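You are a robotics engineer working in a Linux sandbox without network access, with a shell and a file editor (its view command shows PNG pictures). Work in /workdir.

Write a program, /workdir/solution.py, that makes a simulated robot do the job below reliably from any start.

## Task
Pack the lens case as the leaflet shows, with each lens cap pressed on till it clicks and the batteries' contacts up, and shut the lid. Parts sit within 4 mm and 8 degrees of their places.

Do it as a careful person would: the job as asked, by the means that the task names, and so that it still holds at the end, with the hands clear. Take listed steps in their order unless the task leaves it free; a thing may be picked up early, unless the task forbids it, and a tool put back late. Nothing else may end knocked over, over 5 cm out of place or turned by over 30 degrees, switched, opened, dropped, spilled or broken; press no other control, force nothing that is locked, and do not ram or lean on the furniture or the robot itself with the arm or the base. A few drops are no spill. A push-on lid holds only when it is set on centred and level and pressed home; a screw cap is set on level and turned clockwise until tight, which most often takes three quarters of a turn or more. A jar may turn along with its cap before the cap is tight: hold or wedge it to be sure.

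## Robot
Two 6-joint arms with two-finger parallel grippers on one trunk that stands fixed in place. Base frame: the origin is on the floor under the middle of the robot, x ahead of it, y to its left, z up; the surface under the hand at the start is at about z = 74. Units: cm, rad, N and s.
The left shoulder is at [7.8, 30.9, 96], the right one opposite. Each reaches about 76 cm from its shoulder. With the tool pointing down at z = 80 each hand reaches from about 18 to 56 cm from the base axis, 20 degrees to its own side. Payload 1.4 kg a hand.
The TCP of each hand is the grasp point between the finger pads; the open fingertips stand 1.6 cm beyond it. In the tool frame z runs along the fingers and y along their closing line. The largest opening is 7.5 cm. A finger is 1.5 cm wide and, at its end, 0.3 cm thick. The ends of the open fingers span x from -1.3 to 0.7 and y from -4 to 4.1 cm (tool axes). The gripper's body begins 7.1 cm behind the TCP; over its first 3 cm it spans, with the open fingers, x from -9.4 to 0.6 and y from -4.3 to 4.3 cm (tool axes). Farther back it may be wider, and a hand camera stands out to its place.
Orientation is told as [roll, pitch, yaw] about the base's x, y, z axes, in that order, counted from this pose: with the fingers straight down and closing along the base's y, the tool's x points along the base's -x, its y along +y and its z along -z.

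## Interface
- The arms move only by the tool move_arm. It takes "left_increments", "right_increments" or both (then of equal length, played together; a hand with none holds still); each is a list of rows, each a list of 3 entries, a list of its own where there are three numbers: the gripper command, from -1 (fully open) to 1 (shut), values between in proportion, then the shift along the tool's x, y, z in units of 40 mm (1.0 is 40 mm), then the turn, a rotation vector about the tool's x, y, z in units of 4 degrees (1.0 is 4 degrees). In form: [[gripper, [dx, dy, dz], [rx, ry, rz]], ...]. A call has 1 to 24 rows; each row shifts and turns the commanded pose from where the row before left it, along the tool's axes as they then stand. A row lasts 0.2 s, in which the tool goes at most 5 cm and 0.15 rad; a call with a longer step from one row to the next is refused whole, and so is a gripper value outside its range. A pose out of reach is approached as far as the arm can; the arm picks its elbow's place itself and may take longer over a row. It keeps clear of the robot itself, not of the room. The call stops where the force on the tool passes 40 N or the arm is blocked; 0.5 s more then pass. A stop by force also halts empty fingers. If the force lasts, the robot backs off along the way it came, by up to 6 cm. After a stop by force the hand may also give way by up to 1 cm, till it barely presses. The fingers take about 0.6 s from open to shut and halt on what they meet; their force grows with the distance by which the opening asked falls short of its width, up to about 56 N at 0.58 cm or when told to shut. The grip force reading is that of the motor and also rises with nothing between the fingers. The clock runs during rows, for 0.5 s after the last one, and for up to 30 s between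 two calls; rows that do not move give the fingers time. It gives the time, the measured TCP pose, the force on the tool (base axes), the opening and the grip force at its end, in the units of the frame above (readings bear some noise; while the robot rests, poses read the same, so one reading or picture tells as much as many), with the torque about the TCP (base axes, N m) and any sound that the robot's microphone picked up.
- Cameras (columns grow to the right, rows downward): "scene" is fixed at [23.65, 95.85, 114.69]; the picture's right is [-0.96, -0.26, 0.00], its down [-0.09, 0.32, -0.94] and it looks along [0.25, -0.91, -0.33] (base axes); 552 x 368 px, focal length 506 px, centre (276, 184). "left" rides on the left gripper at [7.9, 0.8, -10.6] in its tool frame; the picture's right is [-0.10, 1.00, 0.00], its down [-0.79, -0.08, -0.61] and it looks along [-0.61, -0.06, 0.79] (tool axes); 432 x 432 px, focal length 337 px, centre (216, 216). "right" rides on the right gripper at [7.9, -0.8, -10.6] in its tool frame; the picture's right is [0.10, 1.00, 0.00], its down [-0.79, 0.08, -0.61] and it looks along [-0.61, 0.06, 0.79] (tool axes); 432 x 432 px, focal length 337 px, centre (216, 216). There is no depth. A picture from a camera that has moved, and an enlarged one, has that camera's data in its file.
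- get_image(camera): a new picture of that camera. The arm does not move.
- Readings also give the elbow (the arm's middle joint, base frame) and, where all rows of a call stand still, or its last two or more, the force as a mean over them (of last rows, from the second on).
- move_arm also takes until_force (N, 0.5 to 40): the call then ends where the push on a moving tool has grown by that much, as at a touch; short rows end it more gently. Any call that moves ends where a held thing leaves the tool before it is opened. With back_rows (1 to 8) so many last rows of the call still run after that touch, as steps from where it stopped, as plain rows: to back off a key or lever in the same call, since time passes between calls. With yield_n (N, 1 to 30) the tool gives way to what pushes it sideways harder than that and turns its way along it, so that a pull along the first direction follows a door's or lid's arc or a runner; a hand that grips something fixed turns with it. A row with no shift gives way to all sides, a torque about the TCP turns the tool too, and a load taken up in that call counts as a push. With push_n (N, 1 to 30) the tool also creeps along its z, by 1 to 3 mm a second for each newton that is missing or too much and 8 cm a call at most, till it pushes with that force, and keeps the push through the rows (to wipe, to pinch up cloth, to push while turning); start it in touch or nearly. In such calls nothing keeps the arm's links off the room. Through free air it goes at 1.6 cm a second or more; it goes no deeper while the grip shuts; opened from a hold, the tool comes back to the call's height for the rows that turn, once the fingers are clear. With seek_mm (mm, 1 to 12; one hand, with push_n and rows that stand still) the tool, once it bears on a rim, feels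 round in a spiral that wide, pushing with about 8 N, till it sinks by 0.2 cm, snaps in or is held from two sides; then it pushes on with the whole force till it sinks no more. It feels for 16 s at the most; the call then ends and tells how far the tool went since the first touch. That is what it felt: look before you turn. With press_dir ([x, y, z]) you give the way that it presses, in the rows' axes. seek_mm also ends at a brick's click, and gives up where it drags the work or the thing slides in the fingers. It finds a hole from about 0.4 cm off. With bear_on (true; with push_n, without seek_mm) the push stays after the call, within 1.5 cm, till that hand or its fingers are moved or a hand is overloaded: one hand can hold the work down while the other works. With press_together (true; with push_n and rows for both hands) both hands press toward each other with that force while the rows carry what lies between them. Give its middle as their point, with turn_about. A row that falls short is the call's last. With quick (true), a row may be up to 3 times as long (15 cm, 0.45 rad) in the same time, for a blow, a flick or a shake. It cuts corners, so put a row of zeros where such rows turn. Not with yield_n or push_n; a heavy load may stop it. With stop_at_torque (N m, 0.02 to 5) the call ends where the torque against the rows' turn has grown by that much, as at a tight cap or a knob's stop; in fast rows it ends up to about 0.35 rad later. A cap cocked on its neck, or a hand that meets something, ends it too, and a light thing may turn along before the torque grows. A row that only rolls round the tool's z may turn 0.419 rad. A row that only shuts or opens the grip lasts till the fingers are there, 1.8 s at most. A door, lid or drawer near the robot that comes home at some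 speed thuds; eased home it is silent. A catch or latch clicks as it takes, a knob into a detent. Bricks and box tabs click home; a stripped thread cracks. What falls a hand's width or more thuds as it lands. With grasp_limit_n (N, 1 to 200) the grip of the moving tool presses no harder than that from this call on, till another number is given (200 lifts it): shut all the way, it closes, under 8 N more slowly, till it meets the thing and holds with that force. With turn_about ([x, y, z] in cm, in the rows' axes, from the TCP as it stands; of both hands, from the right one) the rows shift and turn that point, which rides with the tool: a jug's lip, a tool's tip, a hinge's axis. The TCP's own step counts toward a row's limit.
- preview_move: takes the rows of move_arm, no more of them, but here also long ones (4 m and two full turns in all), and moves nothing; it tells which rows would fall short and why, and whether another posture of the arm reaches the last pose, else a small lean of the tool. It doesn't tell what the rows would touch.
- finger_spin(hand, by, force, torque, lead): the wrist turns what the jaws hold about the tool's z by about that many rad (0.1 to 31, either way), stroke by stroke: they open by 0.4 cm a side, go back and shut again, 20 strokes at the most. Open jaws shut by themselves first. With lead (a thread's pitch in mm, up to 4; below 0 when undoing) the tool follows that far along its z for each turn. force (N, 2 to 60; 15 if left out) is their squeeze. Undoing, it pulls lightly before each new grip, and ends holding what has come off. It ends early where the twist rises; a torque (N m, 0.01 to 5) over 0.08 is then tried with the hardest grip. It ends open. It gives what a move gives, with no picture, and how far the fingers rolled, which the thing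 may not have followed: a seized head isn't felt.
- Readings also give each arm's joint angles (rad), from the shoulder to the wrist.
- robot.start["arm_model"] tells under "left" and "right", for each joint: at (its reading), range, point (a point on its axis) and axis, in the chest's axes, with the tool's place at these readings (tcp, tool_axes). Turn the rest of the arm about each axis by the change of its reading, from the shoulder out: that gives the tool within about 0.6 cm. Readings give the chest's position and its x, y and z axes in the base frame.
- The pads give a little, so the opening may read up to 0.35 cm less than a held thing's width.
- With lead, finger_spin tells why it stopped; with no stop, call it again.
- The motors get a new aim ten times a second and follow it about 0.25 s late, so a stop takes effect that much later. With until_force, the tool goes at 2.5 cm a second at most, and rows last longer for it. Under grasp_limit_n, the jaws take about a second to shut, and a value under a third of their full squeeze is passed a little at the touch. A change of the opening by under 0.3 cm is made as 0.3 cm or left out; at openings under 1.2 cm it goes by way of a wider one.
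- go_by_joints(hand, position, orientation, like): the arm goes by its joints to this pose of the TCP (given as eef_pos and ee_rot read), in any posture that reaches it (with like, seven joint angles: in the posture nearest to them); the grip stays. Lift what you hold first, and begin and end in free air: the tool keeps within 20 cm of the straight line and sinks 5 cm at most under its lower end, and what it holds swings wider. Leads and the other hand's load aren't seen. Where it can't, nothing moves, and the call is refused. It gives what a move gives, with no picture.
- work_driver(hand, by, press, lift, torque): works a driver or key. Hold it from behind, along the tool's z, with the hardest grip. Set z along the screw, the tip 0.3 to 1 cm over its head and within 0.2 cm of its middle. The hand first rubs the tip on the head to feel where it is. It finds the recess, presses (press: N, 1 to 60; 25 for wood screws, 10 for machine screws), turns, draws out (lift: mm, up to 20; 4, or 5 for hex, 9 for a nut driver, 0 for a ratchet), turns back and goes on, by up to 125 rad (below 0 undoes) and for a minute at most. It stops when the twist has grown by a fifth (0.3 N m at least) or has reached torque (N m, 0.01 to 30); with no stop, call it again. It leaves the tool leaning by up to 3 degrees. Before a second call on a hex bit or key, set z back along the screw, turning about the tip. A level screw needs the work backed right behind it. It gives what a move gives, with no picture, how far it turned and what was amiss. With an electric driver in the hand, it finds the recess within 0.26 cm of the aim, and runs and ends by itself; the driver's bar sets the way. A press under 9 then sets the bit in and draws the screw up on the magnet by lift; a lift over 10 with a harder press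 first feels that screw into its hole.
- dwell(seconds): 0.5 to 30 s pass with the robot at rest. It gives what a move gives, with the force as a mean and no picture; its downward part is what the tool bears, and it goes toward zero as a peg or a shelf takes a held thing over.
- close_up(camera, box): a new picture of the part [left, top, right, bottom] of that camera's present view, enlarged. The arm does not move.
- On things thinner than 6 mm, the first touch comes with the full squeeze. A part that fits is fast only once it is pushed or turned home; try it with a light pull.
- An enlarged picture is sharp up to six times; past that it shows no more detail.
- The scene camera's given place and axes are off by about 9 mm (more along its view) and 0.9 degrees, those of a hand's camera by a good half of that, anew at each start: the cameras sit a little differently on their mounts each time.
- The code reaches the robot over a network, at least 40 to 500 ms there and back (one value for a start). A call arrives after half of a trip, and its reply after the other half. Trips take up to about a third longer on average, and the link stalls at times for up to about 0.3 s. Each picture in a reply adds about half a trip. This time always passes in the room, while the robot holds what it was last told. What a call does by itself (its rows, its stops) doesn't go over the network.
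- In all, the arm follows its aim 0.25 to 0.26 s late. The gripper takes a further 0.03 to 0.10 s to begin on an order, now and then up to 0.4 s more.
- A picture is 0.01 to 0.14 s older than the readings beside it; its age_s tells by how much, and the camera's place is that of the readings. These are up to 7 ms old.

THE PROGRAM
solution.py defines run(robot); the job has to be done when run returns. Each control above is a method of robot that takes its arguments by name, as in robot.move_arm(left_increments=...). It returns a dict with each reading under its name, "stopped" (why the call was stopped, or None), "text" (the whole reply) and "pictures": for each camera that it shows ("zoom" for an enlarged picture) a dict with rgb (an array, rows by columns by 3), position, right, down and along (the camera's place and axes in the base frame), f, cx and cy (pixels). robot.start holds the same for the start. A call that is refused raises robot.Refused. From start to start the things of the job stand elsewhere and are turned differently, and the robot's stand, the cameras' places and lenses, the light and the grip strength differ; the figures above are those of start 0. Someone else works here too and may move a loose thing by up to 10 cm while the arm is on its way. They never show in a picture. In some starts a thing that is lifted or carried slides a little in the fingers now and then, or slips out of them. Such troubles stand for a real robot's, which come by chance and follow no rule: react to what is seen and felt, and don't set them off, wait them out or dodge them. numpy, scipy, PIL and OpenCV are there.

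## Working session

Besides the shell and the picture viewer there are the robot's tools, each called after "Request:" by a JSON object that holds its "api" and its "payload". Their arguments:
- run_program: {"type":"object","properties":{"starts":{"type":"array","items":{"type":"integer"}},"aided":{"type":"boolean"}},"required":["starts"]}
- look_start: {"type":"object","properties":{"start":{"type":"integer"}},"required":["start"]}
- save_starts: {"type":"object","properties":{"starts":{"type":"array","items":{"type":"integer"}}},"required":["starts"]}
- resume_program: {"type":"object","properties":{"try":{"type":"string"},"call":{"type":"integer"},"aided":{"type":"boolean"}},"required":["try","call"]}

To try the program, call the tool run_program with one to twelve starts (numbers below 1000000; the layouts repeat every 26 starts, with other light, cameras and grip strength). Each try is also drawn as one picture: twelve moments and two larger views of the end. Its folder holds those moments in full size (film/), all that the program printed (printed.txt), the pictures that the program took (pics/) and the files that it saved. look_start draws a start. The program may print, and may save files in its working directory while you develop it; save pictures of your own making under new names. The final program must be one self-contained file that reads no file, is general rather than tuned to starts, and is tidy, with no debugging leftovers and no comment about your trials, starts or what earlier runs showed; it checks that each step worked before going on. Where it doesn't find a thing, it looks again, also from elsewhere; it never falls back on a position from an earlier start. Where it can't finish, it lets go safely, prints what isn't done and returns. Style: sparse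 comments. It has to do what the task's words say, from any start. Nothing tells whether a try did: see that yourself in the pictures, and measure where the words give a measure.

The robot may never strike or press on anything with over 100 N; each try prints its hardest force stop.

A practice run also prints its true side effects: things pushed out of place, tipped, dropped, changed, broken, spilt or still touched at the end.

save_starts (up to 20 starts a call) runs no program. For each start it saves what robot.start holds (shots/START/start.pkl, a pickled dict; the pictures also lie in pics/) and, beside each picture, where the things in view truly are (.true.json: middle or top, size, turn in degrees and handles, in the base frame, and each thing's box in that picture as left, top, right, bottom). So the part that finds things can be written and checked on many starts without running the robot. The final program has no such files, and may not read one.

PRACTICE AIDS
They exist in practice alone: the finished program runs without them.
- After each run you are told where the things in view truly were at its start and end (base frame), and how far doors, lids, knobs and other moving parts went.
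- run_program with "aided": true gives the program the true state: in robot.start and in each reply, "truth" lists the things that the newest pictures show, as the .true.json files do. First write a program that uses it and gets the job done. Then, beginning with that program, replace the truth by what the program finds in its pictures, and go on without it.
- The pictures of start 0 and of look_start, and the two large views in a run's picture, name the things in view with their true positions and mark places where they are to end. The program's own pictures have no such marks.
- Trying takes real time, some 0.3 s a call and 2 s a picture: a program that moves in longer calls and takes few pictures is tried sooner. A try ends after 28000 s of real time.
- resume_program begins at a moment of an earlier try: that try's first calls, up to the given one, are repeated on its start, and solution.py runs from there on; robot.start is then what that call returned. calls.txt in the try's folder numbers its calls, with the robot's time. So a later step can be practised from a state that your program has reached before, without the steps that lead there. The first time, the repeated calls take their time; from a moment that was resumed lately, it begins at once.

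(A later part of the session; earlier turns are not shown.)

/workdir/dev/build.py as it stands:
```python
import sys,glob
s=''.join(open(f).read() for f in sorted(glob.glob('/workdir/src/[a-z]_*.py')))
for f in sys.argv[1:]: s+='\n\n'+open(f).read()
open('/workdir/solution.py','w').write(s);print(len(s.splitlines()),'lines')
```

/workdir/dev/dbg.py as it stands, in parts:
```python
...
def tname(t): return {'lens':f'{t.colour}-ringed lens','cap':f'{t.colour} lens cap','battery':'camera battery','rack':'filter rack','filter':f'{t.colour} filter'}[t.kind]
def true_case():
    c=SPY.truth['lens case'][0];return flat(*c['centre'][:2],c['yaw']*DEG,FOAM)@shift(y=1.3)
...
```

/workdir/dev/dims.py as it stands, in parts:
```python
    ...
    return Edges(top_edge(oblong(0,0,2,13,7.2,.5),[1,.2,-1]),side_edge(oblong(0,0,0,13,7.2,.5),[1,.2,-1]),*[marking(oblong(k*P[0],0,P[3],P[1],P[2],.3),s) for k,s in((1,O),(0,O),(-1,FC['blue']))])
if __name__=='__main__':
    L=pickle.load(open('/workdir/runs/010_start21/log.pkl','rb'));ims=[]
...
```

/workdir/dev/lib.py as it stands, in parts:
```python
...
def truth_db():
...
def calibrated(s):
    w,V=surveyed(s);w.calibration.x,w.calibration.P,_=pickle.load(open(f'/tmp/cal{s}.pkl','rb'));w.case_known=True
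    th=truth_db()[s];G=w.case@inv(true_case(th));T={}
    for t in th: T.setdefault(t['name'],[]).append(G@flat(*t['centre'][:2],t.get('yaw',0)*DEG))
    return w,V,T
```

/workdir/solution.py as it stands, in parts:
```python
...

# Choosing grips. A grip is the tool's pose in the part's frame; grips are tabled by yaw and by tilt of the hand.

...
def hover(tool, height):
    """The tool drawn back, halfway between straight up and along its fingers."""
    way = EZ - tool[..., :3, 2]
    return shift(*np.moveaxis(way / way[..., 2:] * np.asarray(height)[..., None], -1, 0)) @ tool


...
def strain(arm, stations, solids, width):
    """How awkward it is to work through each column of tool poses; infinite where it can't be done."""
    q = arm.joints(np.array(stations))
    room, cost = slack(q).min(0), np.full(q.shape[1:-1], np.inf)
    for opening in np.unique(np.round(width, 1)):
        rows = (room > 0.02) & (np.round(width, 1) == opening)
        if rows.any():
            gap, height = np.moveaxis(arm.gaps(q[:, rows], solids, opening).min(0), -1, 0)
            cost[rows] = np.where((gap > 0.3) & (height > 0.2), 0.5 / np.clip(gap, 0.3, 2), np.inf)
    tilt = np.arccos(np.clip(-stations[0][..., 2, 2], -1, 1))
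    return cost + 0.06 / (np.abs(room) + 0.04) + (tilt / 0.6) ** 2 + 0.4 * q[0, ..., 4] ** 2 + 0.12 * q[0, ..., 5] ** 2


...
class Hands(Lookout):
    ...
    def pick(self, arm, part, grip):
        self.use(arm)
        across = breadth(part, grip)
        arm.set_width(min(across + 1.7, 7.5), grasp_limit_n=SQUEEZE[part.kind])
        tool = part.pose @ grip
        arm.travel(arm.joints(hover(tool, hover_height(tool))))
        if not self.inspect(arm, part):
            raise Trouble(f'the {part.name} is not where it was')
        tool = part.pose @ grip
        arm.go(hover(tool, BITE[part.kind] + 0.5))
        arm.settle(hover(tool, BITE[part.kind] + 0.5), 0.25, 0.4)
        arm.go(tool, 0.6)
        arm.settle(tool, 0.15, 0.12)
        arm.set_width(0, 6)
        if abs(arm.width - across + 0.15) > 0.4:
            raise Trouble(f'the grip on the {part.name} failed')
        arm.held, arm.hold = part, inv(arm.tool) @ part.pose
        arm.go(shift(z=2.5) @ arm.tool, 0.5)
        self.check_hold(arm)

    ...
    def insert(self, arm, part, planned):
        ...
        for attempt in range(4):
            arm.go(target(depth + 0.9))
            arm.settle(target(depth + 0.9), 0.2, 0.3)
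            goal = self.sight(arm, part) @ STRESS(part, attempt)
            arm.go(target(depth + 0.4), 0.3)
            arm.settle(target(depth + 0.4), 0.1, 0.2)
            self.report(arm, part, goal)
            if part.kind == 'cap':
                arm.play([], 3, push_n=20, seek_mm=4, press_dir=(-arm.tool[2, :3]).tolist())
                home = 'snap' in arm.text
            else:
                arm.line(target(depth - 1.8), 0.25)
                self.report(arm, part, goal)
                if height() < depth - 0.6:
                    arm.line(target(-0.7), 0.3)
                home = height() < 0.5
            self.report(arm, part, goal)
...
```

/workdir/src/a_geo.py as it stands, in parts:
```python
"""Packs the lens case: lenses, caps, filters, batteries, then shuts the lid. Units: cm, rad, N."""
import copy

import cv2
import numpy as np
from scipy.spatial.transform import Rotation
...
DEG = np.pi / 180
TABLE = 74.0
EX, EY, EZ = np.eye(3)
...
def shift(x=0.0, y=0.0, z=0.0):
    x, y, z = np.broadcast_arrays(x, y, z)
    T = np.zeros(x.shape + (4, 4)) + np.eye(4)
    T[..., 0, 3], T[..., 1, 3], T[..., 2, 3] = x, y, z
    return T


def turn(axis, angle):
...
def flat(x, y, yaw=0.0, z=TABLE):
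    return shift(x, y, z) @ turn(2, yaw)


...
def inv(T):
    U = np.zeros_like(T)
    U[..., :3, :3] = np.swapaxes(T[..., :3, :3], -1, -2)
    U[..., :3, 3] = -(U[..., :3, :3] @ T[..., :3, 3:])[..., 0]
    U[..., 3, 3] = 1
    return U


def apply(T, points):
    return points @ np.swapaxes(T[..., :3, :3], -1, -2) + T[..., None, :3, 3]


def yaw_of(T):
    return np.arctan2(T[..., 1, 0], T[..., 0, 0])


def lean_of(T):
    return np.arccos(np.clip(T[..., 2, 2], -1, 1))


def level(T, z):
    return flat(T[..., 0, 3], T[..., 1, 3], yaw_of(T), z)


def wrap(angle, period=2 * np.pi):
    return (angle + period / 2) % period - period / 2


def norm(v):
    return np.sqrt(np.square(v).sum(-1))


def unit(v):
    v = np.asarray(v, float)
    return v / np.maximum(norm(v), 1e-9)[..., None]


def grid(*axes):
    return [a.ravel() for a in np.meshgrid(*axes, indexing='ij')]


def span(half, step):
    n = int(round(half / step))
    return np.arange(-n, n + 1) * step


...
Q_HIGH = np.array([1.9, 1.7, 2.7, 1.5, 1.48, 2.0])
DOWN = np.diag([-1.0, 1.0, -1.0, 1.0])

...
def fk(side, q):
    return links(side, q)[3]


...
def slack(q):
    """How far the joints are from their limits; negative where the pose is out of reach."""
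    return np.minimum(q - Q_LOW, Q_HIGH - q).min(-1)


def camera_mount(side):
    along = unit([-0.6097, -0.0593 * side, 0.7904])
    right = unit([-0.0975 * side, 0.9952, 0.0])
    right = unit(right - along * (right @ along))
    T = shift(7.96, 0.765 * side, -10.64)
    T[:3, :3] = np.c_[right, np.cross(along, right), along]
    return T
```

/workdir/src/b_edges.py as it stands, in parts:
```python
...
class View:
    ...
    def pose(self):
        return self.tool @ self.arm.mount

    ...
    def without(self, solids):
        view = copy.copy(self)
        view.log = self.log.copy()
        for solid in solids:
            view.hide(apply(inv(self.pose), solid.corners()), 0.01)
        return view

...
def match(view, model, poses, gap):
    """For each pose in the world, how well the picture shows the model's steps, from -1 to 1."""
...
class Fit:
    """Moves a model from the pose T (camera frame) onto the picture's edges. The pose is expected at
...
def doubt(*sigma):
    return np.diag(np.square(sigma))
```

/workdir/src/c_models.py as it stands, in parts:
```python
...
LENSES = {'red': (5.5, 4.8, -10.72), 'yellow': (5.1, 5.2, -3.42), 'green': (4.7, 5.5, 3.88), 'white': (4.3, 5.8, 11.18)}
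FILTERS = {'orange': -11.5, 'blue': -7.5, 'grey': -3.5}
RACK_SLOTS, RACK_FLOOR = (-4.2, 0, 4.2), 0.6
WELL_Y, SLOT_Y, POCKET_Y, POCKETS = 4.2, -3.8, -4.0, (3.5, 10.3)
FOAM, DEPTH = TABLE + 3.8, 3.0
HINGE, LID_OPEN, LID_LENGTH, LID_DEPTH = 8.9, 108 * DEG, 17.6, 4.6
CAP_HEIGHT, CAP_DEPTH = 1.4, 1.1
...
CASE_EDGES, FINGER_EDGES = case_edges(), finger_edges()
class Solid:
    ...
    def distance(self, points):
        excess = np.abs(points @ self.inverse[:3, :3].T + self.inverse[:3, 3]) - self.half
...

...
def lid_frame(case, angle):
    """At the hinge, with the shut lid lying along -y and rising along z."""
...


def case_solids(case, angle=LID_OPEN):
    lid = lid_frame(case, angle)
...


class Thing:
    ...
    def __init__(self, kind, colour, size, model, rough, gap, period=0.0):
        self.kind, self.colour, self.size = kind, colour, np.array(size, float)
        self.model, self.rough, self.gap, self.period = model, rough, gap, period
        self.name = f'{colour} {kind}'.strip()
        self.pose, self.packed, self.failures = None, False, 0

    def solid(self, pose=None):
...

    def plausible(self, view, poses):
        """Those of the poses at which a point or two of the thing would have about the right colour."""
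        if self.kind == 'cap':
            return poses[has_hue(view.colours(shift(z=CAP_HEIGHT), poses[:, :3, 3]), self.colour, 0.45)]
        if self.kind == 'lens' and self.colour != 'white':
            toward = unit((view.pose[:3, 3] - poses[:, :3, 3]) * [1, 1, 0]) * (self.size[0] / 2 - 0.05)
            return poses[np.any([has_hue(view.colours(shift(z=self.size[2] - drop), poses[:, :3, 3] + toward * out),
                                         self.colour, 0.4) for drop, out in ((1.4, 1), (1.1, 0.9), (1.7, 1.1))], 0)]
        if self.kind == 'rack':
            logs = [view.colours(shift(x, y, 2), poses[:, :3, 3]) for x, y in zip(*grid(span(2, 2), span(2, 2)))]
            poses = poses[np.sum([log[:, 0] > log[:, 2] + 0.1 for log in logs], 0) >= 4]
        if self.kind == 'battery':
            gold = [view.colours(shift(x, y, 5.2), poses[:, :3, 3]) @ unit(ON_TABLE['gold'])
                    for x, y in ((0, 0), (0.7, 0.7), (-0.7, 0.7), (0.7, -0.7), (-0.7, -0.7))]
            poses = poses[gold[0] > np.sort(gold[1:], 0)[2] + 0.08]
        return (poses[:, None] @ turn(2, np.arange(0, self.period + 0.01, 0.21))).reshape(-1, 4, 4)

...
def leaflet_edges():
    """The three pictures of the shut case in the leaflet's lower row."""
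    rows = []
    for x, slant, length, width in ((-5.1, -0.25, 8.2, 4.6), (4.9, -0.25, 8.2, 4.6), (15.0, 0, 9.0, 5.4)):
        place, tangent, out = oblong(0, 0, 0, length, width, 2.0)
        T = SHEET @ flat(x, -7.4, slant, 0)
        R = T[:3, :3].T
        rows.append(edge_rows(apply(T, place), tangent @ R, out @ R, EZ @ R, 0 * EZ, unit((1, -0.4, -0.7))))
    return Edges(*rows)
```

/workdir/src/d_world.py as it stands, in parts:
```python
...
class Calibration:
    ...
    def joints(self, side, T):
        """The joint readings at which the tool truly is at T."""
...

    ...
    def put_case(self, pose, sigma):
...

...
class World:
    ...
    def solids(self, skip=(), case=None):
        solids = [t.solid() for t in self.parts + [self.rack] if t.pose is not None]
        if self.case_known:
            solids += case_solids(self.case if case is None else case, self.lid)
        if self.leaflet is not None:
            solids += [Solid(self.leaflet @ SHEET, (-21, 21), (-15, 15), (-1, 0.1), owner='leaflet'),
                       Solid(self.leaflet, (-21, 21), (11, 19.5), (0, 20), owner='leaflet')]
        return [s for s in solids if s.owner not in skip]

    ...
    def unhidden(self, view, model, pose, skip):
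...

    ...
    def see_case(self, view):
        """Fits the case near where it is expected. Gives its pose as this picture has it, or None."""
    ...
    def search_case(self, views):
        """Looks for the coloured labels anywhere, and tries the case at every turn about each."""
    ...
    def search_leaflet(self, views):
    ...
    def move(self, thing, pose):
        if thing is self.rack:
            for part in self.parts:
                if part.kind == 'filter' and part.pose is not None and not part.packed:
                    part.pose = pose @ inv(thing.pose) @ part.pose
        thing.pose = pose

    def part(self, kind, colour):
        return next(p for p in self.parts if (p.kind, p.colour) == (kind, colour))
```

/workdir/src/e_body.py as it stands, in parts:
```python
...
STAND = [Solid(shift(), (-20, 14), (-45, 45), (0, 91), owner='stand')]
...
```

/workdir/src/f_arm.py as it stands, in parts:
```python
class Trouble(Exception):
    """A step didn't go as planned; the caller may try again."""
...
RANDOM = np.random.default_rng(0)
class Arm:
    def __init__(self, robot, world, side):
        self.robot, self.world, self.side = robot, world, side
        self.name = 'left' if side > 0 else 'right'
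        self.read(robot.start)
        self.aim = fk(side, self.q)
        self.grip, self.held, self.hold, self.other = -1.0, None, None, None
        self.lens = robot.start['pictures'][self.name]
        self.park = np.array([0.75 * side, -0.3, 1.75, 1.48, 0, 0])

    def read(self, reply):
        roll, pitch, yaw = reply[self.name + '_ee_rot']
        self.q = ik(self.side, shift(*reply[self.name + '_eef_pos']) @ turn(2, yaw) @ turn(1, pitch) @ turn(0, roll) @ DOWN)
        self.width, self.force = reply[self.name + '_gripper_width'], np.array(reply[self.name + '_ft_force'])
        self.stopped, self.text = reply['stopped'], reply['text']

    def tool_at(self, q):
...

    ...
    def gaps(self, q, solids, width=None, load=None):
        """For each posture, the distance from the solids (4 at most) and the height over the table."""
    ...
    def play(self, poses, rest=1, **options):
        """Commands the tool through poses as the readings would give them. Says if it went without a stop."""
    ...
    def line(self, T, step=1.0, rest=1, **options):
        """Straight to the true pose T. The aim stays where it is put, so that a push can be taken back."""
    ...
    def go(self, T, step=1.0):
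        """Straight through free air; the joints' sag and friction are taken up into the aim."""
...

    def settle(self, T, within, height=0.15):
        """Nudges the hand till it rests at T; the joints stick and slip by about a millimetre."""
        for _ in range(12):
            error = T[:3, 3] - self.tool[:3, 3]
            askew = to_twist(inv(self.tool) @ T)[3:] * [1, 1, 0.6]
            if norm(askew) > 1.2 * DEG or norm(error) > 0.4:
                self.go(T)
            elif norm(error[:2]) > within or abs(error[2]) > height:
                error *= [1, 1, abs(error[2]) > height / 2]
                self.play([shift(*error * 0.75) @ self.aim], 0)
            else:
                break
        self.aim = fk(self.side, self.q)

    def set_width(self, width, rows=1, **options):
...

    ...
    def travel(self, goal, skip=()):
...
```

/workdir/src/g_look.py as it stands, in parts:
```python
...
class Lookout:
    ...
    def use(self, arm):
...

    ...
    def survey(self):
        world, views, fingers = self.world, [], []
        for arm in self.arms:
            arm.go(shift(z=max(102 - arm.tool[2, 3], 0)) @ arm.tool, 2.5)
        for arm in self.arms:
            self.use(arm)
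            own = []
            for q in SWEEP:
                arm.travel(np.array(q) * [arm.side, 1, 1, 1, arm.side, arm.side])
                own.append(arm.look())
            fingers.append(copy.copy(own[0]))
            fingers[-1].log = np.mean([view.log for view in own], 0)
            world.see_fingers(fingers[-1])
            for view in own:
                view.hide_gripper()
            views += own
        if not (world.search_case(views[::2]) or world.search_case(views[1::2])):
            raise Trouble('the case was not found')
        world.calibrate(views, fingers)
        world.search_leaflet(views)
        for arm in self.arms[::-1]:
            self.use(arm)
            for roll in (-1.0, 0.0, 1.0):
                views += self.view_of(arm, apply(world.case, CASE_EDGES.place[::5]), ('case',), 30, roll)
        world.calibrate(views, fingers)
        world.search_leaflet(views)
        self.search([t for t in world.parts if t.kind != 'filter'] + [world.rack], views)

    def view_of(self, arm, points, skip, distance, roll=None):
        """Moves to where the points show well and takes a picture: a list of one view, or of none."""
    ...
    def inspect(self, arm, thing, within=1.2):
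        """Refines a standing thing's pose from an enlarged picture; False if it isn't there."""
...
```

```bash
cd /workdir && python - <<'E'
import re
def sub(fn,*pairs):
    s=open(fn).read()
    for a,b in pairs:
        assert a in s,(fn,a)
        s=s.replace(a,b)
    open(fn,'w').write(s)
sub('src/a_geo.py',("import copy\n","import copy\nimport heapq\nfrom collections import namedtuple\n"),
("DOWN = np.diag","STIFFNESS = np.array([80, 80, 80, 10, 10, 10]) * 100.0\nDOWN = np.diag"),
("def camera_mount",'''def loaded(side, q, force):
    """The joint angles to ask for so that the soft joints, held at q, push with this force."""
    levers = (fk(side, q[..., None, :] + 1e-4 * np.eye(6)) - fk(side, q)[..., None, :, :])[..., :3, 3] / 1e-4
    return q + levers @ force / STIFFNESS


def camera_mount'''))
sub('src/c_models.py',("""    \"\"\"Something that stands on the table; its pose is None while it hasn't been found.\"\"\"""","""    \"\"\"A loose thing. Its pose is None while it hasn't been found; once packed it has a seat in the case's frame.\"\"\""""),
("self.pose, self.packed, self.failures = None, False, 0","self.pose, self.seat, self.failures = None, None, 0"),
("    def plausible(",'''    def seats(self):
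        if self.kind == 'battery':
            return [shift(x, POCKET_Y, -DEPTH) for x in POCKETS]
        if self.kind == 'filter':
            return [shift(FILTERS[self.colour], SLOT_Y, -DEPTH)]
        _, height, x = LENSES[self.colour]
        return [shift(x, WELL_Y, (height - CAP_DEPTH) * (self.kind == 'cap') - DEPTH)]

    def plausible('''))
sub('src/d_world.py',("""        solids = [t.solid() for t in self.parts + [self.rack] if t.pose is not None]
        if self.case_known:
            solids += case_solids(self.case if case is None else case, self.lid)
""","""        case = self.case if case is None else case
        solids = [t.solid(None if t.seat is None else case @ t.seat) for t in self.parts + [self.rack] if t.pose is not None]
        if self.case_known:
            solids += case_solids(case, self.lid)
"""),("part.pose is not None and not part.packed","part.pose is not None and part.seat is None"),
("    def part(self, kind, colour):",'''    def loose(self, kind=None):
        return [p for p in self.parts if p.seat is None and kind in (None, p.kind)]

    def free_seats(self, part):
        return [seat for seat in part.seats() if not any(np.array_equal(seat, p.seat) for p in self.parts)]

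    def part(self, kind, colour):'''))
sub('src/f_arm.py',("        self.read(robot.start)\n","        self.heard = ''\n        self.read(robot.start)\n"),
("        self.stopped, self.text = reply['stopped'], reply['text']\n","""        self.stopped = reply['stopped']
        self.heard += ''.join(line for line in reply['text'].splitlines() if line.startswith('heard'))
"""),
("    def settle(",'''    def push(self, T, force, step=0.5):
        return self.line(self.tool_at(loaded(self.side, self.joints(T), force)), step, 2)

    def settle('''))
E
cat > src/h_plan.py <<'E'


# Choosing grips. A grip is the tool's pose in the part's frame; grips are tabled by yaw and by tilt of the hand.

TILTS = np.radians(np.arange(-16, 57, 8))
BITE = {'lens': 1.1, 'cap': 1.15, 'filter': 1.3, 'battery': 1.5}
SQUEEZE = {'lens': 40, 'cap': 50, 'filter': 25, 'battery': 35}
Carry = namedtuple('Carry', 'cost arm part grip pose seat')


def cheapest(options):
    return min(options, key=lambda option: option[0])


def grips(part):
    yaws = np.arange(0, 2 * np.pi - 0.01, np.pi / 2 if part.period else np.pi / 10)
    pad = part.size[2] - BITE[part.kind] + 0.5 * np.cos(TILTS) + 0.65 * np.abs(np.sin(TILTS))
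    return turn(2, yaws)[:, None] @ shift(z=pad) @ turn(1, -TILTS) @ DOWN @ shift(z=-1.1)


def breadth(part, grip):
    if part.period:
        return np.abs(grip[..., :2, 1]) @ part.size[:2]
    return part.size[0] - 0.62 * (part.kind == 'lens') + 0 * grip[..., 0, 0]


def hover(tool, height):
    """The tool drawn back, halfway between straight up and along its fingers."""
    way = EZ - tool[..., :3, 2]
    return shift(*np.moveaxis(way / way[..., 2:] * np.asarray(height)[..., None], -1, 0)) @ tool


def hover_height(tool):
    return np.maximum(TABLE + 8.6 - tool[..., 2, 3], 3.5)


def strain(arm, stations, solids, width):
    """How awkward it is to work through each column of tool poses; infinite where it can't be done."""
    q = arm.joints(np.array(stations))
    room, cost = slack(q).min(0), np.full(q.shape[1:-1], np.inf)
    for opening in np.unique(np.round(width, 1)):
        rows = (room > 0.03) & (np.round(width, 1) == opening)
        if rows.any():
            gap, height = np.moveaxis(arm.gaps(q[:, rows], solids, opening).min(0), -1, 0)
            cost[rows] = np.where((gap > 0.3) & (height > 0.15), 0.5 / np.clip(gap, 0.3, 2), np.inf)
    tilt = np.arccos(np.clip(-stations[0][..., 2, 2], -1, 1))
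    return cost + 0.06 / (np.abs(room) + 0.04) + (tilt / 0.6) ** 2 + 0.4 * q[0, ..., 4] ** 2 + 0.12 * q[0, ..., 5] ** 2


def pick_strain(arm, part, pose, solids):
    tool = pose @ grips(part)
    stations = [tool, shift(z=2.5) @ tool] + [hover(tool, k * hover_height(tool)) for k in (0.5, 1)]
    return strain(arm, stations, solids, np.minimum(breadth(part, grips(part)) + 1.7, 7.5))


def rise(part):
    return 3.0 if part.kind == 'cap' else DEPTH + 3.5


def place_strain(arm, part, pose, solids):
    tool = pose @ grips(part)
    cost = strain(arm, [shift(z=k * rise(part)) @ tool for k in (0, 0.5, 1)], solids, breadth(part, grips(part)) + 1.0)
    if part.kind == 'cap':
        # A hand that gives way sideways when it presses down would drag the cap off centre.
        q = arm.joints(tool)
        give = (fk(arm.side, loaded(arm.side, q, EZ)) - fk(arm.side, q))[..., :3, 3]
        cost += (np.arccos(unit(give)[..., 2]) / 0.55) ** 2
    return cost


def best_carry(arm, part, picks, places, pose, seat=None):
    """The cheapest grip that suits both ends, with the part turned in its place as that needs."""
    count = len(picks)
    total = picks[:, None] + places[None]
    if part.period:
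        total[(np.arange(count)[:, None] + np.arange(count)) % 2 == 1] = np.inf
    pick, place, tilt = np.unravel_index(total.argmin(), total.shape)
    return Carry(total.min(), arm, part, grips(part)[pick, tilt], pose @ turn(2, (place - pick) * 2 * np.pi / count), seat)


# Shutting the lid: the open fingers straddle its edge and ride along with it.

def straddle(edge, heading, slant, roll):
    """The tool in the lid's frame, pointing along heading in the lid's plane and by slant down through it."""
    half, sin, cos = LID_DEPTH / 2, np.abs(np.sin(slant)), np.cos(slant)
    depth = half * sin + 1.7
    aside = np.sign(slant) * ((half + depth * sin) / cos - half * cos) / 2
    frame = shift(edge[..., 0], edge[..., 1], half) @ turn(2, heading) @ turn(1, slant)
    return frame @ shift(depth - 1.6, 0, aside) @ turn(1, np.pi / 2) @ turn(2, roll)


def lid_path(case, way, angles):
    """Tool poses at the lid's angles. A way holds the point on the edge, its inward heading, the hand's own
    heading and slant at the start and at the end, and its roll."""
    x, y, inward, veer0, veer1, slant0, slant1, roll = [c[..., None] for c in np.moveaxis(way, -1, 0)]
    share = np.clip((LID_OPEN - angles) / (LID_OPEN - 0.15), 0, 1)
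    return lid_frame(case, angles) @ straddle(np.stack([x, y], -1), inward + veer0 + (veer1 - veer0) * share,
                                              slant0 + (slant1 - slant0) * share, roll)


def plan_lid(arm, world, case, skip=()):
    """The cheapest way for this arm to lead the lid down: (cost, arm, way)."""
    edges = [(x, -LID_LENGTH, np.pi / 2) for x in (-13, -9, -5, 5, 9, 13)] + [(-15.5, -15, 0), (15.5, -15, np.pi)]
    veers = span(0.7, 0.35)
    k, *rest = grid(range(len(edges)), veers, veers, span(0.6, 0.2), [0.45, 0.58], [-np.pi / 2, np.pi / 2])
    ways, angles = np.c_[(np.array(edges)[k], *rest)], np.linspace(world.lid, 0.08, 7)
    tools = lid_path(case, ways, angles)
    q = arm.joints(np.concatenate([tools[:, :1] @ shift(z=-5), tools], 1))
    room = slack(q).min(1)
    cost = 0.1 / (np.abs(room) + 0.05) + np.square(ways[:, 3:6]).sum(1) + np.abs(np.diff(q, axis=1)).max((1, 2))
    best = np.argsort(np.where(room > 0.04, cost, np.inf))[:min(300, (room > 0.04).sum())]
    solids = world.solids(('lid', *skip), case) + STAND
    for station, angle in enumerate(np.r_[angles[0], angles]):
        if len(best):
            rest, lid = [arm.gaps(q[best, station], s, 7.5) for s in (solids, case_solids(case, angle)[2:])]
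            best = best[(rest > [-0.3 if station == len(angles) else 0.5, 1]).all(1) & (lid[:, 0] > 0.1)]
    return (cost[best[0]], arm, ways[best[0]]) if len(best) else (np.inf, arm, None)


# Sliding the case: the shut fingers stand in an empty pocket and pull. It trails like a sledge.

CASE_CENTRE, CASE_GYRATION, PIN_DEPTH = np.array([0, 2.0]), 13.0, 1.8
Drag = namedtuple('Drag', 'arm pocket way length poses')


def trail(case, pocket, ways, steps):
    """The case's pose after each centimetre for which the pocket is pulled along each of the ways."""
    point, yaw, poses = (case @ np.r_[pocket, 0, 1])[:2], np.full(len(ways), yaw_of(case)), []
    lever = pocket - CASE_CENTRE
    for step in range(1, steps + 1):
        r = turn(2, yaw)[:, :2, :2] @ lever
        yaw = yaw + (r[:, 0] * ways[:, 1] - r[:, 1] * ways[:, 0]) / (CASE_GYRATION ** 2 + lever @ lever)
        poses.append(flat(*(point + step * ways).T, yaw, FOAM) @ shift(*-pocket))
    return np.stack(poses, 1)


def pin_poses(arm, point):
    """Tool poses, by roll and tilt, with the shut fingers' ends at a point of the foam's plane, sunk into it."""
    heading = np.arctan2(point[1] - 30 * arm.side, point[0] - 6)
    lean = flat(*point[:2], heading, FOAM - PIN_DEPTH) @ turn(2, span(0.5, 0.5))[:, None] @ turn(1, -TILTS[1:-1])
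    return lean[:, :, None] @ DOWN @ turn(2, span(1.6, 0.8)) @ shift(z=-1.6)


def pin_strain(arm, world, case, pocket, skip=()):
    tool = pin_poses(arm, case @ np.r_[pocket, 0, 1])
    stations = [hover(tool, height) for height in (PIN_DEPTH + 1, PIN_DEPTH + 5)]
    cost = strain(arm, stations, world.solids(skip, case) + STAND, np.zeros(tool.shape[:-2]))
    return np.where(slack(arm.joints(tool)) > 0.03, cost, np.inf)


def clearance(cases, solid):
    """How far an upright solid stays from the case and its open lid, for many poses of the case."""
    corners = solid.corners()
    points = np.vstack([corners, (corners + np.roll(corners, 2, 0)) / 2, (corners + np.roll(corners, 4, 0)) / 2])
    local = apply(inv(cases), points)
    return np.min([s.distance(local).min(-1) for s in case_solids(shift())], 0)
E
cat > src/i_hands.py <<'E'


# Taking things and putting them down.

class Hands(Lookout):
    def pick(self, carry):
        arm, part, grip = carry.arm, carry.part, carry.grip
        self.use(arm)
        across, expected = breadth(part, grip), part.pose
        arm.set_width(min(across + 1.7, 7.5), grasp_limit_n=SQUEEZE[part.kind])
        tool = expected @ grip
        arm.travel(arm.joints(hover(tool, hover_height(tool))))
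        if not self.inspect(arm, part):
            self.lose(part)
        if norm(part.pose[:2, 3] - expected[:2, 3]) > 1:
            raise Trouble(f'the {part.name} has moved')
        tool = part.pose @ grip
        arm.go(hover(tool, BITE[part.kind] + 0.6))
        arm.settle(hover(tool, BITE[part.kind] + 0.6), 0.25, 0.4)
        arm.go(tool, 0.6)
        arm.settle(tool, 0.15, 0.12)
        arm.set_width(0, 6)
        if abs(arm.width - across + 0.1) > 0.4:
            arm.set_width(min(across + 1.7, 7.5), 3)
            raise Trouble(f'the grip on the {part.name} failed')
        arm.held, arm.hold, arm.held_width = part, inv(arm.tool) @ part.pose, arm.width
        arm.go(shift(z=2.5) @ arm.tool, 0.5)
        self.check_hold(arm)

    def lose(self, part):
        thing = self.world.rack if part.kind == 'filter' else part
        self.lost, thing.pose = thing.pose[:3, 3], None
        raise Trouble(f'the {thing.name} is not where it was')

    def check_hold(self, arm, view=None):
        """Finds how the part sits in the fingers; it may have slid or swung about the pads."""
        part = arm.held
        view = view or self.view(arm, part.solid(arm.tool @ arm.hold).corners(0.6))

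        def fit_from(hold):
            R = np.kron(np.eye(2), hold[:3, :3])
            spread = R.T @ doubt(0.2, 0.15, 0.2, 0.02, 0.04, 0.03) @ R
            return Fit(view, part.model, inv(arm.mount) @ hold, (0.4, 0.25, 0.12, 0.06), spread)

        fit = fit_from(arm.hold)
        if fit.support < 0.7:
            x, z, pitch = grid(span(0.6, 0.12), span(0.96, 0.12), span(24 * DEG, 3 * DEG))
            holds = shift(x, 0, z + 1.1) @ turn(1, pitch) @ shift(z=-1.1) @ arm.hold
            other = fit_from(holds[match(view, part.model, view.tool @ holds, 0.1).argmax()])
            fit = other if other.count > 1.3 * fit.count else fit
        if fit.support > 0.4:
            arm.hold = arm.mount @ fit.pose
        part.pose = arm.tool @ arm.hold

    def tool_for(self, arm, pose, planned):
        """The tool's pose that puts the held part at pose, turned as near to the planned one as the part allows."""
        tool = pose @ inv(arm.hold)
        error = wrap(yaw_of(planned @ turn(2, np.pi / 2)) - yaw_of(tool @ turn(2, np.pi / 2)))
        return pose @ turn(2, error - wrap(error, arm.held.period) if arm.held.period else error) @ inv(arm.hold)

    def sight(self, arm, seat):
        """The held part's place, as the hand's camera has it from here."""
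        world, part = self.world, arm.held
        part.pose = arm.tool @ arm.hold
        case = world.see_case(self.view(arm).without([part.solid()]))
        if case is None:
            self.unseen += 1
            case = world.case
        if part.kind != 'cap':
            self.check_hold(arm)
            return case @ seat
        lens = world.part('lens', part.colour)
        lens.pose = case @ lens.seat
        view = self.view(arm, np.vstack([part.solid().corners(0.4), DEPTH * EZ + lens.solid().corners(0.3)[:20]]))
        self.check_hold(arm, view)
        view = view.without([part.solid()])
        fit = Fit(view, world.unhidden(view, lens.model, lens.pose, (lens, part)) or lens.model, inv(view.pose) @ lens.pose,
                  (0.35, 0.2, 0.1, 0.06), doubt(0.15, 0.15, 0.04, 0.003, 0.003, 0.001))
        return (fit.world if fit.support > 0.5 else lens.pose) @ inv(lens.seat) @ seat

    def insert(self, carry):
        world, arm, part = self.world, carry.arm, carry.part
        depth = CAP_DEPTH if part.kind == 'cap' else DEPTH
        goal, self.unseen = world.case @ carry.seat, 0

        def target(up):
            return shift(z=up) @ self.tool_for(arm, goal, carry.pose @ carry.grip)

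        def height():
            return (inv(goal) @ arm.tool @ arm.hold)[2, 3]

        arm.travel(arm.joints(target(rise(part))))
        goal = self.sight(arm, carry.seat)
        for attempt, nudge in enumerate((0, 0, -0.2, 0.2, 0)):
            if slack(arm.joints(target(0))) < 0 or lean_of(inv(carry.pose @ carry.grip) @ target(0)) > 12 * DEG:
                raise Trouble(f'the {part.name} has swung in the fingers')
            arm.go(target(depth + 1))
            arm.settle(target(depth + 1), 0.2, 0.3)
            goal = shift(*nudge * unit(arm.tool[:3, 0] * [1, 1, 0])) @ self.sight(arm, carry.seat)
            if self.unseen > attempt + 1:
                world.case_lost = True
                raise Trouble('the case is not where it was')
            arm.go(target(depth + 0.45), 0.3)
            arm.settle(target(depth + 0.45), 0.1, 0.2)
            if (self.press_on if part.kind == 'cap' else self.slide_in)(arm, target, height):
                arm.line(shift(z=-0.2) @ arm.tool, 0.6)
                self.let_go(arm, 1.0)
                part.seat = carry.seat
                arm.go(shift(z=4) @ arm.tool)
                return
            arm.line(arm.tool, 0.6)
            arm.go(shift(z=depth + 1.2 - height()) @ arm.tool, 0.5)
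            self.check_hold(arm)
        raise Trouble(f'the {part.name} does not go in')

    def slide_in(self, arm, target, height):
        arm.line(target(DEPTH - 1.8), 0.25)
        if height() < DEPTH - 0.7:
            arm.line(target(-0.7), 0.3)
        if 0.5 <= height() < DEPTH - 0.7:
            arm.push(target(0), -6 * EZ)
        return height() < 0.5

    def press_on(self, arm, target, height):
        """Presses straight down till the cap clicks; one that stays on the lens's rim is felt round it first."""
        arm.heard = ''
        arm.line(target(CAP_DEPTH - 0.5), 0.2)
        arm.push(target(height()), -5 * EZ)
        if height() > CAP_DEPTH - 0.35:
            down = {'press_dir': (-arm.tool[2, :3]).tolist()}
            if arm.play([], 3, push_n=12, seek_mm=4, **down):
                arm.play([shift(z=-0.3 * k) @ arm.aim for k in (1, 2, 3)], 0, until_force=0.5)
        for force in (11, 17, 24):
            if 'snap' not in arm.heard and height() < CAP_DEPTH - 0.35:
                arm.push(target(height()), -force * EZ)
        return 'snap' in arm.heard

    def let_go(self, arm, room):
        arm.set_width(min(arm.width + room, 7.5), 2)
        arm.held.pose, arm.held = arm.tool @ arm.hold, None
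        arm.aim = fk(arm.side, arm.q)

    def set_down(self, carry):
        arm, part = carry.arm, carry.part

        def target(up):
            return shift(z=up) @ self.tool_for(arm, carry.pose, carry.pose @ carry.grip)

        arm.travel(arm.joints(target(2.5)))
        self.check_hold(arm)
        arm.go(target(0.6), 0.6)
        arm.settle(target(0.6), 0.4, 0.25)
        arm.line(target(-0.7), 0.25)
        arm.line(shift(z=-0.15) @ arm.tool, 0.4)
        self.let_go(arm, 1.8)
        part.pose = level(part.pose, TABLE)
        arm.go(hover(arm.tool, hover_height(arm.tool)), 0.7)
        if not self.inspect(arm, part):
            self.lose(part)

    def carry(self, carry):
        self.pick(carry)
        (self.set_down if carry.seat is None else self.insert)(carry)

    def drag(self, drag):
        world, arm = self.world, drag.arm
        self.use(arm)
        arm.set_width(0, 3)
        costs = [pin_strain(arm, world, case, drag.pocket) for case in (world.case, drag.poses[-1])]
        choice = np.unravel_index(np.argmin(sum(costs)), costs[0].shape)

        def pin(way):
            return pin_poses(arm, (world.case @ np.r_[drag.pocket, 0, 1])[:2] + way * drag.way)[choice]

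        def gone():
            return (arm.tool @ shift(z=1.6) - pin(0) @ shift(z=1.6))[:2, 3] @ drag.way

        arm.travel(arm.joints(hover(pin(0), PIN_DEPTH + 5)))
        world.see_case(self.view(arm))
        for up in (PIN_DEPTH + 0.6, 0):
            arm.go(hover(pin(0), up), 0.7)
            arm.settle(hover(pin(0), up), 0.4, 0.3)
        end, force = drag.length + (1.5 if drag.pocket[1] > 0 else 0.7), 0.0
        for _ in range(30):
            before = gone()
            if before > end - 0.4 or force > 26 or arm.tool[2, 3] > pin(before)[2, 3] + 1.2:
                break
            arm.push(pin(min(before + 1.5, end)), force * np.r_[drag.way, 0], 0.7)
            force = max(force + 3 * (min(1.3, end - before) - gone() + before), 0)
        share = int(np.clip(gone() - end + drag.length - 0.5, 0, len(drag.poses) - 1))
        arm.line(shift(*-0.5 * drag.way) @ arm.tool, 0.7)
        arm.aim = fk(arm.side, arm.q)
        world.calibration.put_case(drag.poses[share], 1.5)
        world.case_lost = True
        arm.go(hover(arm.tool, PIN_DEPTH + 5))

    def find_case(self):
        """Looks for the case where it is thought to be, then all around."""
        world, views = self.world, []
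        for arm in sorted(self.arms, key=lambda arm: norm(arm.q - arm.park), reverse=True) * 2:
            self.use(arm)
            points = apply(world.case, CASE_EDGES.place[::5])
            for view in self.view_of(arm, points, ('case',), 30 + 4 * len(views)):
                views.append(view)
                world.calibration.put_case(world.case, 1.5)
                if world.see_case(view) is not None or len(views) > 1 and world.search_case(views):
                    world.case_lost = False
                    return
        raise Trouble('the case was not found')

    def lower_lid(self, arm, way):
        world = self.world
        self.use(arm)
        arm.set_width(7.5, 3)
        tools = lid_path(world.case, way, np.linspace(world.lid, 0.08, 36))
        arm.travel(arm.joints(tools[0] @ shift(z=-5)))
        for back in (2.5, 0):
            arm.go(tools[0] @ shift(z=-back), 0.7)
            arm.settle(tools[0] @ shift(z=-back), 0.3, 0.3)
        if not arm.play(fk(arm.side, arm.joints(tools))):
            raise Trouble('the lid does not come down')
        out = (world.case @ turn(2, way[2]))[:3, 0]
        arm.line(shift(*-2.2 * out - 0.4 * EZ) @ tools[-1], 0.2)
        world.lid = 0.0
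        arm.go(shift(*-1.5 * out + 6 * EZ) @ arm.tool)
E
cat > src/j_job.py <<'E'


# Deciding what to do next.

KINDS = 'lens', 'cap', 'filter', 'battery'
EASY = 4.0


class Packer(Hands):
    def around(self, part, case=None, skip=()):
        """The solids to stay clear of while handling a part; a cap is to touch its lens."""
        lens = self.world.part('lens', part.colour) if part.kind == 'cap' else None
        return self.world.solids((part, *skip) + (lens,) * (lens is not None and lens.seat is not None), case) + STAND

    def picks(self, part, pose, solids):
        return {arm: pick_strain(arm, part, pose, solids) for arm in self.arms}

    def places(self, part, case, solids):
        return [(arm, seat, place_strain(arm, part, case @ seat, solids))
                for arm in self.arms for seat in self.world.free_seats(part)]

    def direct(self, part, picks, places, case):
        return cheapest(best_carry(arm, part, picks[arm], table, case @ seat, seat) for arm, seat, table in places)

    def aside(self, part, picks, places, cases=()):
        """The best spot on the table from which to take the part again, clear of the case at any of these poses."""
        solids = self.world.solids((part,)) + STAND + [s for case in cases for s in case_solids(case)]
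        spots = flat(*RANDOM.uniform([26, -50, 0], [55, 50, np.pi], (600, 3)).T)
        room = np.min([s.distance(spots[:, :3, 3] + EZ * z) for s in solids for z in (1, 5)], 0) - part.size[:2].max() / 2
        options = [Carry(np.inf, None, part, None, None, None)]
        for k in np.flatnonzero(room > 2.5)[:45]:
            there = self.picks(part, spots[k], solids)
            first = cheapest(best_carry(arm, part, picks[arm], there[arm], spots[k]) for arm in picks)
            second = self.direct(part, there, places, self.world.case).cost if places else 0
            options.append(first._replace(cost=first.cost + second + 3 / room[k] + norm(spots[k, :3, 3] - part.pose[:3, 3]) / 80))
        return cheapest(options)

    def next_carry(self, part):
        """Straight to its seat, or first to a spot where the same or the other hand can take it better."""
        solids, case = self.around(part), self.world.case
        picks, places = self.picks(part, part.pose, solids), self.places(part, case, solids)
        direct = self.direct(part, picks, places, case)
        least = min(table.min() for _, _, table in places)
        if direct.cost < least + EASY - 1.5 * (part.kind == 'cap') or not np.isfinite(least + min(map(np.min, picks.values()))):
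            return direct
        relay = self.aside(part, picks, places)
        return direct if direct.cost < relay.cost + 10 * (part.kind == 'filter') else relay

    def troubles(self, case, shut_in):
        """Checks, as functions, of all that has to be in reach with the case at this pose."""
        world, loose = self.world, self.world.loose()
        filled = [p.solid(case @ seat) for p in loose if p.kind != 'cap' for seat in p.seats()]

        def can_take(part):
            solids = self.around(part, case, [p for p in loose if p.kind != 'filter'])
            return any(pick_strain(arm, part, part.pose, solids).min() < EASY + 1 for arm in self.arms)

        def can_place(part):
            solids = self.around(part, case, loose)
            for seat in world.free_seats(part):
                near = [s for s in filled if norm(s.pose[:2, 3] - (case @ seat)[:2, 3]) > 1]
                if not any(place_strain(arm, part, case @ seat, solids + near).min() < EASY for arm in self.arms):
                    return False
            return True
        return can_take, can_place
E
python dev/build.py dev/dbg.py; cat > dev/feas.py <<'E'
from lib import *
class FakeRobot:
    start={'stopped':None,'text':'','pictures':{'left':None,'right':None}}
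    for h,y in(('left',42),('right',-42)): start.update({h+'_ee_rot':[0,0,0],h+'_eef_pos':[25,y,102],h+'_gripper_width':7.5,h+'_ft_force':[0,0,0]})
def job_for(s):
    j=Packer(FakeRobot());w=j.world;th=truth_db()[s];w.calibration.put_case(true_case(th),.1);w.case_known=True
    for t in w.parts+[w.rack]:
        c=[x for x in th if x['name']==tname(t)]
        if t.kind=='battery' and t is w.parts[-1]: c=[x for x in c if norm(np.subtract(x['centre'][:2],c[0]['centre'][:2]))>3]
        if c: t.pose=flat(*c[0]['centre'][:2],c[0]['yaw']*DEG,TABLE+RACK_FLOOR*(t.kind=='filter'))
    l=[x for x in th if x['name']=='leaflet']
    if l: w.leaflet=flat(*l[0]['centre'][:2],l[0]['yaw']*DEG)@shift(y=-6.7)
    for a in j.arms: a.q=a.park.copy()
    return j
if __name__=='__main__':
  for s in map(int,sys.argv[1:]):
    j=job_for(s);w=j.world;t0=time.process_time();take,place=j.troubles(w.case,[])
    miss=[p.name for p in w.parts if p.pose is None]
    print(s,'unknown',miss,'| take',[p.name for p in w.parts if p.pose is not None and not take(p)],'| place',[p.name for p in w.parts[:-1] if not place(p)],'| lid',[round(float(plan_lid(a,w,w.case,w.parts)[0]),1) for a in j.arms],'t%.1f'%(time.process_time()-t0),flush=True)
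E
cd dev; python - <<'E'
from lib import *
print([x for x in truth_db()[12] if x['name']=='leaflet'][:1])
w,V,T=calibrated(12);w.search_leaflet(V);print((inv(w.leaflet)@T['leaflet'][0]).round(2))
E
bash par.sh feas.py $(seq 0 25) | sort -n | cut -c1-260
```

```text
1738 lines
[{'name': 'leaflet', 'centre': [68.5, 21.0, 87.3], 'size': [42.0, 19.3, 26.5], 'yaw': -96.0, 'tilt': 0, 'foot_top_z': [74.0, 100.5]}]
[[ 1.   -0.02  0.    0.08]
 [ 0.02  1.    0.    9.4 ]
 [ 0.    0.    1.    0.  ]
 [ 0.    0.    0.    1.  ]]
0 unknown [] | take ['green lens', 'yellow cap', 'white cap'] | place [] | lid [inf, inf] t1.0
1 unknown [] | take ['white lens'] | place [] | lid [1.1, 1.2] t0.8
2 unknown [] | take ['yellow cap', 'battery'] | place [] | lid [1.3, inf] t0.8
3 unknown [] | take [] | place [] | lid [inf, inf] t0.5
4 unknown [] | take ['green cap'] | place [] | lid [0.8, inf] t0.7
5 unknown [] | take [] | place [] | lid [inf, inf] t0.6
6 unknown [] | take ['red cap', 'yellow cap'] | place [] | lid [1.6, 1.6] t0.7
7 unknown [] | take ['red lens'] | place [] | lid [inf, inf] t0.7
8 unknown [] | take ['orange filter'] | place ['white lens', 'white cap', 'battery'] | lid [inf, inf] t0.5
9 unknown [] | take ['yellow cap', 'white cap'] | place [] | lid [1.2, inf] t0.7
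10 unknown [] | take ['yellow cap', 'white cap'] | place [] | lid [1.1, inf] t0.7
11 unknown [] | take ['green cap'] | place [] | lid [1.4, 1.3] t0.6
12 unknown [] | take ['green lens', 'red cap'] | place [] | lid [1.2, 1.3] t0.6
13 unknown [] | take ['white cap'] | place [] | lid [1.8, 0.9] t0.8
14 unknown [] | take [] | place [] | lid [inf, 0.9] t0.6
15 unknown [] | take [] | place [] | lid [inf, 0.8] t0.7
16 unknown [] | take [] | place [] | lid [1.0, 1.9] t0.6
17 unknown [] | take ['green lens', 'orange filter', 'grey filter'] | place [] | lid [1.3, inf] t0.6
18 unknown [] | take ['battery', 'battery'] | place [] | lid [1.3, inf] t0.5
19 unknown [] | take ['white cap'] | place [] | lid [1.1, 1.5] t0.5
20 unknown [] | take [] | place ['white lens', 'white cap', 'battery'] | lid [inf, inf] t0.5
21 unknown [] | take ['white cap'] | place [] | lid [inf, 1.4] t0.5
22 unknown ['white cap'] | take [] | place [] | lid [1.2, 1.2] t0.5
23 unknown [] | take ['yellow cap'] | place ['green lens', 'white lens', 'yellow cap', 'green cap', 'orange filter', 'blue filter', 'grey filter', 'battery'] | lid [inf, inf] t0.5
24 unknown [] | take ['red cap', 'yellow cap'] | place [] | lid [inf, 1.4] t0.8
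25 unknown [] | take ['white lens', 'white cap'] | place [] | lid [1.7, 1.3] t0.7
```

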